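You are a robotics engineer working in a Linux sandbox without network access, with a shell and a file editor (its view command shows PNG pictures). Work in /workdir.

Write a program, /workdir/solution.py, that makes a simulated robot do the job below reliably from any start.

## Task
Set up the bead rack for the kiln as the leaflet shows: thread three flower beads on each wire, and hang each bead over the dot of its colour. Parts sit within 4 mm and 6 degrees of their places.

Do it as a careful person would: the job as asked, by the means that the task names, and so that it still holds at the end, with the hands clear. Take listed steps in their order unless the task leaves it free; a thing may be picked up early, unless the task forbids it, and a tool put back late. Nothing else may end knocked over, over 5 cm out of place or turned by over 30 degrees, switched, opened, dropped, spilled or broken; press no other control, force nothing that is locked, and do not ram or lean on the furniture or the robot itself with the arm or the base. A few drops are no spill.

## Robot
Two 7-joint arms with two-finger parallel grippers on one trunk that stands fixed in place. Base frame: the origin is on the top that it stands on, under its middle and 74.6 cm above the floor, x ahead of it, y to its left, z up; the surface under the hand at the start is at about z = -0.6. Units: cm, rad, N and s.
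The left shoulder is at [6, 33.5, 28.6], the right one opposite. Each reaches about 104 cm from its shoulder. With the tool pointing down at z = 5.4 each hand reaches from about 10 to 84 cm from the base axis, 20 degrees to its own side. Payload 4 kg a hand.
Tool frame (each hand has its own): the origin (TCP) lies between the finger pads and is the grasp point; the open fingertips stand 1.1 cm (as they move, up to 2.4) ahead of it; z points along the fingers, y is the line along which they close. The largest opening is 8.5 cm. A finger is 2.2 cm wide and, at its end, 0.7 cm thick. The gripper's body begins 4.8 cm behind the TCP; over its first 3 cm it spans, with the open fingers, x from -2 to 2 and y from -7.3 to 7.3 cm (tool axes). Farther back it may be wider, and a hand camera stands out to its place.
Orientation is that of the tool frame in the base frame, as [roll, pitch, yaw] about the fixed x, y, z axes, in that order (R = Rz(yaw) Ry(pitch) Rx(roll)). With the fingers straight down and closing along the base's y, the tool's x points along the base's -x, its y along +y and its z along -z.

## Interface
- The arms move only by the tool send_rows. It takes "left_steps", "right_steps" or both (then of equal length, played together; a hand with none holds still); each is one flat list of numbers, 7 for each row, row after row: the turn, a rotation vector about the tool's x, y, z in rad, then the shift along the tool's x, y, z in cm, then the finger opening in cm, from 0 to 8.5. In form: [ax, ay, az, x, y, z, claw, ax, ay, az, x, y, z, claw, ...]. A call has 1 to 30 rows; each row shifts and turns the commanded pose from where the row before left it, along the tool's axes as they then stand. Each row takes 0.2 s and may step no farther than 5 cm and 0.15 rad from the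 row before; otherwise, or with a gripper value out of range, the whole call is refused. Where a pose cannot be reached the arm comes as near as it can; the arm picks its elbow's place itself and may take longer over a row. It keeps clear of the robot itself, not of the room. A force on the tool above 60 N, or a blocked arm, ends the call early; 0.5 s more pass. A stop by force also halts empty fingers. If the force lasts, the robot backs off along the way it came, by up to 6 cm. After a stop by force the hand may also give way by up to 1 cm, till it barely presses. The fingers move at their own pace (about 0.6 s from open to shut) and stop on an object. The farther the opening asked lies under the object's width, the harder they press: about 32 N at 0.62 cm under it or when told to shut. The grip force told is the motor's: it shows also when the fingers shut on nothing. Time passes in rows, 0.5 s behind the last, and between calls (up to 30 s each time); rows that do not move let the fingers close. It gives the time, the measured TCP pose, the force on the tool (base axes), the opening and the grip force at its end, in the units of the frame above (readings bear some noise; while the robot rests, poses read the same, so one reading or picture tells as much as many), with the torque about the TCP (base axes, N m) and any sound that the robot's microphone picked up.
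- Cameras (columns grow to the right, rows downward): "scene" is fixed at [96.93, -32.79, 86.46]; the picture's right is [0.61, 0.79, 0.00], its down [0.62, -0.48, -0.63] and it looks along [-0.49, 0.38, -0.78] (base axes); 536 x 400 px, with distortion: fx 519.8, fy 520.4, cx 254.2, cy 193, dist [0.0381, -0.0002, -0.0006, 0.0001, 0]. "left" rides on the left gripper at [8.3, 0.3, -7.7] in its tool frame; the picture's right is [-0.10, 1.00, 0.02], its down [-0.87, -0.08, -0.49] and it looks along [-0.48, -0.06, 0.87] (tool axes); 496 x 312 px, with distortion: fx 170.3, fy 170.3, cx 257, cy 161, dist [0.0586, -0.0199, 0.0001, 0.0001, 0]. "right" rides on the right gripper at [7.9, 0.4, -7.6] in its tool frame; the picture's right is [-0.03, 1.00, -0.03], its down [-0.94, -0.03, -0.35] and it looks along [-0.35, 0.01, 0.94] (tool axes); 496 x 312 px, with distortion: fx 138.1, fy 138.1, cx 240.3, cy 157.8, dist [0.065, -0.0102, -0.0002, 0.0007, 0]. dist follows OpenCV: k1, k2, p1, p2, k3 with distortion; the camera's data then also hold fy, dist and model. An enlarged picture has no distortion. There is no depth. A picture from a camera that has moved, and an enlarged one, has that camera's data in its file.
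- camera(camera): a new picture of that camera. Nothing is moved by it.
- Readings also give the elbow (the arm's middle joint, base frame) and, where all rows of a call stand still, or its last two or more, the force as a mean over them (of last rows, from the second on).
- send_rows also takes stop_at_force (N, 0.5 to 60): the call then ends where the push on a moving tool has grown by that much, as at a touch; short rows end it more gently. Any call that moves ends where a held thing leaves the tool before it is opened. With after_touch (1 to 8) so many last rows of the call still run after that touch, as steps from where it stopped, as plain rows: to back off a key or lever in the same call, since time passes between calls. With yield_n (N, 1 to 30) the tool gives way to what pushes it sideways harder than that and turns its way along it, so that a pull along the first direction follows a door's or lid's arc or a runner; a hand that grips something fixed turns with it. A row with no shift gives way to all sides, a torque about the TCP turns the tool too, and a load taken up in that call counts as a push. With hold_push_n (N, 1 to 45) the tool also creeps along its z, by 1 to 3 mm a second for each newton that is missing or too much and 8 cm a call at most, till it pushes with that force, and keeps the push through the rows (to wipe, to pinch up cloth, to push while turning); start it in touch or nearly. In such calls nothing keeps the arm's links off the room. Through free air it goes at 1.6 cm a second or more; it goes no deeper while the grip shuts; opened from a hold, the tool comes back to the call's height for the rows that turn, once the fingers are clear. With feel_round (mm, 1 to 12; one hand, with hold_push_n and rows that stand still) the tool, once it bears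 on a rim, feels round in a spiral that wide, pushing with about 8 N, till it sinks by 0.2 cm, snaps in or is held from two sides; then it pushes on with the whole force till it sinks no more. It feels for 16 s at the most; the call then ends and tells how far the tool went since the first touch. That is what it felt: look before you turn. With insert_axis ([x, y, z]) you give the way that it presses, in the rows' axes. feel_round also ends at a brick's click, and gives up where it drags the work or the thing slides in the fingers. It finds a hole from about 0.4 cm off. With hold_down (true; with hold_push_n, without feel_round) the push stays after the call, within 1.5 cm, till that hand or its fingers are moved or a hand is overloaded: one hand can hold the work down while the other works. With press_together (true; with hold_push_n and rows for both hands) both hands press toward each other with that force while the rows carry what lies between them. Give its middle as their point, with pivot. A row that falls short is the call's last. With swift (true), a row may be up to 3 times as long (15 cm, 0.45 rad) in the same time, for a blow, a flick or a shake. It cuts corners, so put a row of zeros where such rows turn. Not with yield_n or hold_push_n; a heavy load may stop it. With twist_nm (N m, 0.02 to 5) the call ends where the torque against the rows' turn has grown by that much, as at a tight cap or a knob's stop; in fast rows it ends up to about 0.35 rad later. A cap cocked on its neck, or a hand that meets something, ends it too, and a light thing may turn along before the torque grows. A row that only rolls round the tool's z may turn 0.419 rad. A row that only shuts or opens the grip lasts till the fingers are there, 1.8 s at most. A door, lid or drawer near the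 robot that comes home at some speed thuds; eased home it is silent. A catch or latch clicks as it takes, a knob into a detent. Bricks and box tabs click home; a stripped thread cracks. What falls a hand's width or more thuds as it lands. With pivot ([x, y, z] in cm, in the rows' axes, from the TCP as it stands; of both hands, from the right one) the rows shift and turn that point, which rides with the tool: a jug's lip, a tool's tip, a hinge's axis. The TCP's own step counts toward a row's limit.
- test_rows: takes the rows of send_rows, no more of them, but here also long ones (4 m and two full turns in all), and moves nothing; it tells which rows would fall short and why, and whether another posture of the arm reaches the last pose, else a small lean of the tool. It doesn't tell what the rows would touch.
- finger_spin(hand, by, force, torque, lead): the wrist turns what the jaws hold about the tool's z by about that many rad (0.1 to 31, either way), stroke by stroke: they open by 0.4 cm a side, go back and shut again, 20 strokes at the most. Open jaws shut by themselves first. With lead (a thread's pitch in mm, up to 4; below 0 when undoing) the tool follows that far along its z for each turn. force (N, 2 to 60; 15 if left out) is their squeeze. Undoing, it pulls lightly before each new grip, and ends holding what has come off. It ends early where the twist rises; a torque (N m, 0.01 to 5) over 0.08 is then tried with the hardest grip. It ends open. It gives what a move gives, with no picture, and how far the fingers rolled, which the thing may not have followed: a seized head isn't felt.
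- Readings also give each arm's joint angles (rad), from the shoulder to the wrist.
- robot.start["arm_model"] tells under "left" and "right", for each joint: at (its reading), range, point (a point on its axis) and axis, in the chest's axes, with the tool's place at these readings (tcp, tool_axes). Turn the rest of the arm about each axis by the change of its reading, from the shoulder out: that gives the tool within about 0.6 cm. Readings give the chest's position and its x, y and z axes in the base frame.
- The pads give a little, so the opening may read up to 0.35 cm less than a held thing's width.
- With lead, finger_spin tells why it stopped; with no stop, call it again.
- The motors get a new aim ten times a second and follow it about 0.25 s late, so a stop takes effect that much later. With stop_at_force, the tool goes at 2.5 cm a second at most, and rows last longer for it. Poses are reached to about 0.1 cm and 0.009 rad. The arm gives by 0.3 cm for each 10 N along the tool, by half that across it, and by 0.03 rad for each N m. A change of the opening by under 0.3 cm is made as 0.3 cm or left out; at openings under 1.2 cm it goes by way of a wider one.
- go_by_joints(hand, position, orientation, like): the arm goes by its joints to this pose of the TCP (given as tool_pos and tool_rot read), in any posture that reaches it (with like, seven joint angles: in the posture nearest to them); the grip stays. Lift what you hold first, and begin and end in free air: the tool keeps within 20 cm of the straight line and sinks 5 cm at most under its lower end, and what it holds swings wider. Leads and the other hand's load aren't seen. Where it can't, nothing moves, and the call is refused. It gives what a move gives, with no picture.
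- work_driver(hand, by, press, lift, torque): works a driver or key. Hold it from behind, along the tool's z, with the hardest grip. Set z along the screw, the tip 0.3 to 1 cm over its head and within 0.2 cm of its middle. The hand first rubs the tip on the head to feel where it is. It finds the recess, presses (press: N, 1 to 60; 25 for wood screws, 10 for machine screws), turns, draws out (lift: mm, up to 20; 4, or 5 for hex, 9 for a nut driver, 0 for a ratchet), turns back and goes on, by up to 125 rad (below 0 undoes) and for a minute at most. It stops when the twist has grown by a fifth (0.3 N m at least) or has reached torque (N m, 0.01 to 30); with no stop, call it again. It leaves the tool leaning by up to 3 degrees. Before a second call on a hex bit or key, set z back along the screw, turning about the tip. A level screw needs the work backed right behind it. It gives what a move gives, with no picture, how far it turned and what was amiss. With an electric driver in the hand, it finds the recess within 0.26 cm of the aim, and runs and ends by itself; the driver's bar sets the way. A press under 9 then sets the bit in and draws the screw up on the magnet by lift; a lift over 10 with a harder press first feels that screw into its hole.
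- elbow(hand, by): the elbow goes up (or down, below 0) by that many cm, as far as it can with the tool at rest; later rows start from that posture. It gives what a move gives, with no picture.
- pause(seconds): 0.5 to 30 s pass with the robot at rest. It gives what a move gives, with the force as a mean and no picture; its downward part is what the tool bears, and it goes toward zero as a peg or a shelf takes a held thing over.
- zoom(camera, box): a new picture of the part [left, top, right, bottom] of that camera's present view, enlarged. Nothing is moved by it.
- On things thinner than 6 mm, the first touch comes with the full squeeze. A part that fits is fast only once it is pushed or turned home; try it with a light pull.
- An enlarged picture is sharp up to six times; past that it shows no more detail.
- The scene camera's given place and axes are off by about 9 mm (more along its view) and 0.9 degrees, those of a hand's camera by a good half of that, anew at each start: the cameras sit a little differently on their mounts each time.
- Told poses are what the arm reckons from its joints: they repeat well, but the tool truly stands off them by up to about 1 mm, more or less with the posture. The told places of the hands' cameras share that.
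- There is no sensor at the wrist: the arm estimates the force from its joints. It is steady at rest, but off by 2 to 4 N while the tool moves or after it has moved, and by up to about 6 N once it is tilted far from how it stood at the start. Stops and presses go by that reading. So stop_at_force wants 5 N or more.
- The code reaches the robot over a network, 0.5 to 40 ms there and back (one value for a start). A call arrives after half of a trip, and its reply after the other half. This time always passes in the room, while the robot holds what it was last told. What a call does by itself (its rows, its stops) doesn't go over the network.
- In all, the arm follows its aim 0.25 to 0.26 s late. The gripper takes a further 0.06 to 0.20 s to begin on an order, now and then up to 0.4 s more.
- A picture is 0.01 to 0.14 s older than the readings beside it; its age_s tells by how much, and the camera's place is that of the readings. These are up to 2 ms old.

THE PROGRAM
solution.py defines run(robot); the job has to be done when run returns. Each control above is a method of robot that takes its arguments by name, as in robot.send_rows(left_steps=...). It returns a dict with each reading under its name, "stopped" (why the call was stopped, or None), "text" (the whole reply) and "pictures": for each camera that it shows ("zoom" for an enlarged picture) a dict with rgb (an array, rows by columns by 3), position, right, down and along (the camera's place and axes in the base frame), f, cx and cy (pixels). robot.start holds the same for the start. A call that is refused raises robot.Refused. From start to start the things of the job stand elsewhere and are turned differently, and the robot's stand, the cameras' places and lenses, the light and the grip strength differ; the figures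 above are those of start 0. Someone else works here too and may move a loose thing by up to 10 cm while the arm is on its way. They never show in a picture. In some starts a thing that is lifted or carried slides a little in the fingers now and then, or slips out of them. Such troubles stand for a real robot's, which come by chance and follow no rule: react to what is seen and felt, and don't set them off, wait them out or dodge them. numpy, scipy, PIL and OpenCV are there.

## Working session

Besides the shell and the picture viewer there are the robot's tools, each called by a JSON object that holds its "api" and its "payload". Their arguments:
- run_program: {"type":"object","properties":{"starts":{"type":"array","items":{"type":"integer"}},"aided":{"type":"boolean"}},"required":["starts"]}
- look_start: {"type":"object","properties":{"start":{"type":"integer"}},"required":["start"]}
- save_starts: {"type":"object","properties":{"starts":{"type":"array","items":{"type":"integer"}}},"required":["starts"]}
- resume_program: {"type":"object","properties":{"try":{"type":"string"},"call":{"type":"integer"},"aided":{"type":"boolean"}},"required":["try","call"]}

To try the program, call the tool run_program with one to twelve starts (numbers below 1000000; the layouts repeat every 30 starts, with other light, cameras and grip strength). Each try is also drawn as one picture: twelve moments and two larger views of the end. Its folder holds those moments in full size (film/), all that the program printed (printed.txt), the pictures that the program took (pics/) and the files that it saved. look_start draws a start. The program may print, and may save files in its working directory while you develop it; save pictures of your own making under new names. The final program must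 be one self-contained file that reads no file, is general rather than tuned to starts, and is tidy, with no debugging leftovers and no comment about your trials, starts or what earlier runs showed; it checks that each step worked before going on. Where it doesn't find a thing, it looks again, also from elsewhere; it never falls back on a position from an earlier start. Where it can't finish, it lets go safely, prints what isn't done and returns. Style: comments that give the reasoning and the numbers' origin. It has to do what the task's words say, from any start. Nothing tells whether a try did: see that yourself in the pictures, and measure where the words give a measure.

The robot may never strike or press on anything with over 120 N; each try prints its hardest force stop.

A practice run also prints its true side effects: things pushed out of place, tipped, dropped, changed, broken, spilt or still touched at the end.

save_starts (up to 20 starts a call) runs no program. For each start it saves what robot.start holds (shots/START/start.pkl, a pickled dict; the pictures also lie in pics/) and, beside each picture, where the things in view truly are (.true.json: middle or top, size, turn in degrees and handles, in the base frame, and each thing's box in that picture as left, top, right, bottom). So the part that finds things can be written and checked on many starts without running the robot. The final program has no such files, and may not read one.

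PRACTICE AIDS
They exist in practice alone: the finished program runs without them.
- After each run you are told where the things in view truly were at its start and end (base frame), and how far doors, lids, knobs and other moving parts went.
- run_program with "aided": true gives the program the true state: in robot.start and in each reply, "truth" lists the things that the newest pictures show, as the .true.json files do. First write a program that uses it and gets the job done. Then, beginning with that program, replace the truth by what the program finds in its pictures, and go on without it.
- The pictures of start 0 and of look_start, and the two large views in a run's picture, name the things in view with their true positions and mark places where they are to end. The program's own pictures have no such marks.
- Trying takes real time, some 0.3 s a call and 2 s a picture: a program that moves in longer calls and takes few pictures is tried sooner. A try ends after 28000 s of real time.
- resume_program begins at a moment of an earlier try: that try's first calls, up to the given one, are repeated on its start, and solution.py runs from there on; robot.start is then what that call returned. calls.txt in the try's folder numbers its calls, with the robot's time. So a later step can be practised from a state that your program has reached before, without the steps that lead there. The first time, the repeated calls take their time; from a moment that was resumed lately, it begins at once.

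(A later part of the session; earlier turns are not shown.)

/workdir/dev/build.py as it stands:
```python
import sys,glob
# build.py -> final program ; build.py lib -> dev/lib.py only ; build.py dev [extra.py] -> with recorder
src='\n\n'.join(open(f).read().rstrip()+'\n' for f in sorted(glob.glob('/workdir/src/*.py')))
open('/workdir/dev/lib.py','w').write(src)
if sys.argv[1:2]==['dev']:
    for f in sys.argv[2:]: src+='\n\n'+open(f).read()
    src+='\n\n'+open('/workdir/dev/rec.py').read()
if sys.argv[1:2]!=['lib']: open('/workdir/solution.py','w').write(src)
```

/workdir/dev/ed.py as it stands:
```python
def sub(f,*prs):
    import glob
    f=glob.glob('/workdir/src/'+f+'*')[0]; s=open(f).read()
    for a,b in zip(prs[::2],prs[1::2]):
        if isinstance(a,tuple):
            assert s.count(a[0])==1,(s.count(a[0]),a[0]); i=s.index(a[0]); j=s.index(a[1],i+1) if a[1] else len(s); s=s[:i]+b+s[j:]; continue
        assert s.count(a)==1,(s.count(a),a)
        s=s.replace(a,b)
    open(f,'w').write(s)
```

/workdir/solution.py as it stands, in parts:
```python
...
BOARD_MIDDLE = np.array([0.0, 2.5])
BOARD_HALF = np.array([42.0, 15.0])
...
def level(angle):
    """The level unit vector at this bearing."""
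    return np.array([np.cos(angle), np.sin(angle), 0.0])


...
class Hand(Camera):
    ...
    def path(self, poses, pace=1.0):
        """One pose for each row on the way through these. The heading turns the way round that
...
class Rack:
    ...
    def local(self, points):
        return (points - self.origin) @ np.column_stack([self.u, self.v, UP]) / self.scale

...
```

{"api": "run_program", "payload": {"starts": [226,120,65,165], "aided": true}}

```text
start 226: the program ran to its end; ended at 908 s after 844 calls; force stops 0; side effects: none; picture: runs/045_start226/film.png
truly, at the start (base frame, cm): notched end plate middle [53.3, -10.9, 3.4], turned -63.0 degrees; notched end plate middle [57.4, -19.1, 3.4], turned -36.0 degrees; bead wire middle [20.1, 14.8, 1.9], turned -47.0 degrees; flower bead middle [63.1, 3.4, 0.9], turned 23.0 degrees; flower bead middle [67.8, -27.5, 0.9], turned -33.0 degrees; flower bead middle [61.0, -33.6, 0.9], turned 86.0 degrees; bead wire middle [22.9, 17.4, 1.9], turned -47.0 degrees; flower bead middle [27.7, 42.9, 0.4], turned -39.0 degrees; flower bead middle [27.2, 23.4, 0.9], turned 18.0 degrees; flower bead middle [22.9, 6.8, 0.9], turned -57.0 degrees; bead wire middle [25.8, 20.1, 1.9], turned -47.0 degrees; flower bead middle [63.8, -38.6, -0.3], turned -143.0 degrees; flower bead middle [70.9, -22.7, 0.9], turned 63.0 degrees; flower bead middle [58.6, 11.0, 0.4], turned -107.0 degrees; bead rack foot middle [43.6, 1.0, 1.5], turned 133.0 degrees; bead rack board middle [45.3, 2.7, 0.9], turned 133.0 degrees
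truly, at the end (base frame, cm): notched end plate middle [38.3, 6.6, 4.9], turned -47.0 degrees; notched end plate middle [48.9, -4.7, 4.9], turned -47.0 degrees; bead wire middle [47.1, 4.3, 7.1], turned -47.0 degrees; flower bead middle [40.5, 4.2, 6.9], turned -139.0 degrees; flower bead middle [40.0, -2.3, 6.9], turned 43.0 degrees; flower bead middle [37.0, 0.8, 6.9], turned -137.0 degrees; bead wire middle [43.5, 1.0, 7.1], turned -47.0 degrees; flower bead middle [44.2, 7.4, 6.9], turned -137.0 degrees; flower bead middle [50.1, 1.1, 6.9], turned 43.0 degrees; flower bead middle [47.2, 4.2, 6.9], turned -136.0 degrees; bead wire middle [40.0, -2.3, 7.1], turned -47.0 degrees; flower bead middle [43.6, 0.9, 6.9], turned -137.0 degrees; flower bead middle [43.0, -5.6, 6.9], turned 43.0 degrees; flower bead middle [46.6, -2.4, 6.9], turned -137.0 degrees; bead rack leaflet middle [25.1, -25.6, 12.3], turned 126.0 degrees
[574 t=612] Setback: a bead had to be drawn into the open.
[604 t=651] Setback: the fingers met something beside a bead.
[843 t=908] The rack is set up.
real 1094 s cpu 54 s

start 120: the program ran to its end; ended at 1105 s after 1079 calls; force stops 0; side effects: none; picture: runs/045_start120/film.png
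truly, at the start (base frame, cm): notched end plate middle [45.5, -9.1, 3.5], turned -100.0 degrees; notched end plate middle [46.0, -13.0, 3.5], turned 82.0 degrees; bead wire middle [39.3, 32.9, 2.1], turned -88.0 degrees; flower bead middle [48.8, -19.4, 1.1], turned 166.0 degrees; flower bead middle [35.4, 32.9, 1.1], turned 95.0 degrees; flower bead middle [36.5, 28.8, 1.1], turned -71.0 degrees; bead wire middle [43.0, 33.0, 2.1], turned -88.0 degrees; flower bead middle [57.7, 50.5, 0.0], turned -157.0 degrees; flower bead middle [50.6, -33.5, 0.0], turned 95.0 degrees; flower bead middle [35.7, 17.3, 1.1], turned -165.0 degrees; bead wire middle [46.7, 33.2, 2.1], turned -88.0 degrees; flower bead middle [58.0, -16.7, 1.1], turned -149.0 degrees; flower bead middle [35.3, -34.2, 0.0], turned 39.0 degrees; flower bead middle [62.8, 5.4, 1.1], turned 177.0 degrees; bead rack foot middle [47.5, 8.2, 1.7], turned 92.0 degrees; bead rack board middle [49.8, 8.3, 1.1], turned 92.0 degrees
truly, at the end (base frame, cm): notched end plate middle [47.3, 15.7, 5.0], turned -88.0 degrees; notched end plate middle [47.7, 0.8, 5.0], turned -88.0 degrees; bead wire middle [39.3, 33.0, 2.1], turned -88.0 degrees; flower bead middle [43.0, 3.7, 6.9], turned -178.0 degrees; flower bead middle [47.7, 4.0, 6.9], turned 2.0 degrees; flower bead middle [47.5, 8.2, 6.9], turned -178.0 degrees; bead wire middle [47.5, 8.2, 7.1], turned 92.0 degrees; flower bead middle [56.9, -7.1, 1.1], turned -129.0 degrees; flower bead middle [50.9, -31.8, 0.0], turned 108.0 degrees; flower bead middle [54.3, -12.7, 1.1], turned 136.0 degrees; bead wire middle [42.9, 8.0, 7.1], turned 92.0 degrees; flower bead middle [42.7, 12.3, 6.9], turned -179.0 degrees; flower bead middle [47.4, 12.5, 6.9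], turned 2.0 degrees; flower bead middle [42.9, 7.9, 6.9], turned -178.0 degrees; brush pot middle [20.7, -48.1, 4.4], turned 8.0 degrees; glaze jar middle [25.1, 59.4, 4.3], turned 88.0 degrees
[95 t=94] Setback: a part slipped out of the right hand.
[465 t=473] Setback: a part slipped out of the left hand.
[682 t=715] Setback: a bead had to be drawn into the open.
[725 t=765] Setback: a bead had to be drawn into the open.
[767 t=805] Setback: a bead had to be drawn into the open.
[809 t=845] Setback: a bead had to be drawn into the open.
[851 t=883] Setback: a bead had to be drawn into the open.
[893 t=924] Setback: a bead had to be drawn into the open.
[935 t=965] Setback: a bead had to be drawn into the open.
[977 t=1009] Setback: a bead had to be drawn into the open.
[1019 t=1050] Setback: a bead had to be drawn into the open.
[1061 t=1089] Setback: a bead had to be drawn into the open.
[1078 t=1105] Not done: the far wire, the last check of the near wire, the last check of the middle wire, the last check of the far wire
too many setbacks
real 1289 s cpu 97 s

start 65: the program ran to its end; ended at 833 s after 785 calls; force stops 0; side effects: none; picture: runs/045_start65/film.png
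truly, at the start (base frame, cm): notched end plate middle [51.9, -20.1, 3.4], turned 109.0 degrees; notched end plate middle [55.2, -22.4, 3.4], turned 118.0 degrees; bead wire middle [21.4, 9.0, 2.0], turned -46.0 degrees; flower bead middle [77.4, -21.4, 1.0], turned 176.0 degrees; flower bead middle [28.7, 29.1, 1.0], turned -74.0 degrees; flower bead middle [72.8, -17.1, 1.0], turned -131.0 degrees; bead wire middle [24.1, 11.6, 2.0], turned -46.0 degrees; flower bead middle [67.5, -10.5, 1.0], turned 104.0 degrees; flower bead middle [26.2, 10.1, 1.0], turned -86.0 degrees; flower bead middle [51.1, 14.8, -0.2], turned 169.0 degrees; bead wire middle [26.8, 14.2, 2.0], turned -46.0 degrees; flower bead middle [72.9, -38.9, -0.2], turned -2.0 degrees; flower bead middle [54.4, -37.3, -0.2], turned -33.0 degrees; flower bead middle [29.2, -8.6, -0.2], turned 63.0 degrees; bead rack foot middle [44.3, -4.3, 1.5], turned 134.0 degrees; bead rack board middle [46.0, -2.7, 1.0], turned 134.0 degrees
truly, at the end (base frame, cm): notched end plate middle [39.2, 1.2, 4.9], turned 133.0 degrees; notched end plate middle [49.5, -9.8, 4.9], turned 134.0 degrees; bead wire middle [47.8, -1.0, 7.1], turned -46.0 degrees; flower bead middle [47.8, -1.0, 6.9], turned -136.0 degrees; flower bead middle [44.8, 2.1, 6.9], turned 43.0 degrees; flower bead middle [37.9, -4.3, 6.9], turned -137.0 degrees; bead wire middle [40.9, -7.5, 7.1], turned -47.0 degrees; flower bead middle [47.3, -7.4, 6.9], turned -136.0 degrees; flower bead middle [50.8, -4.1, 6.9], turned -136.0 degrees; flower bead middle [41.4, -1.1, 6.9], turned 44.0 degrees; bead wire middle [44.4, -4.2, 7.1], turned -46.0 degrees; flower bead middle [44.4, -4.3, 6.9], turned -136.0 degrees; flower bead middle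 [43.9, -10.7, 6.9], turned 43.0 degrees; flower bead middle [41.0, -7.6, 6.9], turned 43.0 degrees; glaze jar middle [21.8, -57.2, 4.1], turned 139.0 degrees; bead rack leaflet middle [18.7, -20.6, 12.4], turned 137.0 degrees
[449 t=472] Setback: a bead is not where it was.
[784 t=833] The rack is set up.
real 1116 s cpu 48 s

start 165: the program ran to its end; ended at 1501 s after 1469 calls; force stops 0; side effects: br bead23 on the floor; picture: runs/045_start165/film.png
truly, at the start (base frame, cm): notched end plate middle [53.7, -21.4, 3.6], turned -37.0 degrees; notched end plate middle [57.6, -29.5, 3.6], turned -51.0 degrees; bead wire middle [24.4, 5.2, 2.2], turned -51.0 degrees; flower bead middle [50.1, 7.0, 1.1], turned 77.0 degrees; flower bead middle [67.8, -33.9, 1.1], turned 46.0 degrees; flower bead middle [28.8, 12.6, 1.1], turned -1.0 degrees; bead wire middle [27.3, 7.5, 2.2], turned -51.0 degrees; flower bead middle [23.4, 0.5, 1.1], turned 36.0 degrees; flower bead middle [77.1, -18.2, 0.0], turned 143.0 degrees; flower bead middle [45.9, 18.6, 0.0], turned -3.0 degrees; bead wire middle [30.2, 9.9, 2.2], turned -51.0 degrees; flower bead middle [82.0, -35.5, 0.0], turned -177.0 degrees; flower bead middle [53.1, 2.8, 1.1], turned -103.0 degrees; flower bead middle [72.3, -23.1, 1.1], turned -151.0 degrees; bead rack leaflet middle [31.2, -31.9, 12.6], turned 134.0 degrees; bead rack foot middle [45.9, -9.7, 1.7], turned 129.0 degrees
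truly, at the end (base frame, cm): notched end plate middle [41.3, -3.9, 5.0], turned -51.0 degrees; notched end plate middle [50.6, -15.5, 5.0], turned -51.0 degrees; bead wire middle [24.5, 5.2, 2.2], turned -51.0 degrees; flower bead middle [43.3, -6.4, 7.0], turned -141.0 degrees; flower bead middle [48.6, -12.9, 7.0], turned 39.0 degrees; flower bead middle [46.0, -9.7, 7.0], turned 39.0 degrees; bead wire middle [45.9, -9.6, 7.2], turned -51.0 degrees; flower bead middle [62.4, -16.4, 1.1], turned 9.0 degrees; flower bead middle [39.7, -9.1, 7.0], turned -141.0 degrees; flower bead middle [32.5, -6.6, -76.1], turned -110.0 degrees; bead wire middle [42.3, -12.5, 7.2], turned -51.0 degrees; flower bead middle [82.0, -35.5, 0.0], turned -177.0 degrees; flower bead middle [45.1, -15.9, 7.0], turned 39.0 degrees; flower bead middle [42.3, -12.5, 7.0], turned -141.0 degrees; bead rack leaflet middle [31.2, -31.9, 12.6], turned 134.0 degrees; grog cup middle [38.7, -67.8, 3.9], turned 134.0 degrees
[309 t=318] Setback: the fingers did not close on a bead.
[631 t=671] Setback: the fingers met something beside a bead.
[659 t=699] Setback: the fingers met something beside a bead.
[687 t=728] Setback: the fingers met something beside a bead.
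[715 t=762] Setback: a bead had to be drawn into the open.
[1010 t=1046] Setback: a bead is missing.
[1288 t=1320] Setback: a bead is missing.
dev time limit
real 1608 s cpu 130 s
```

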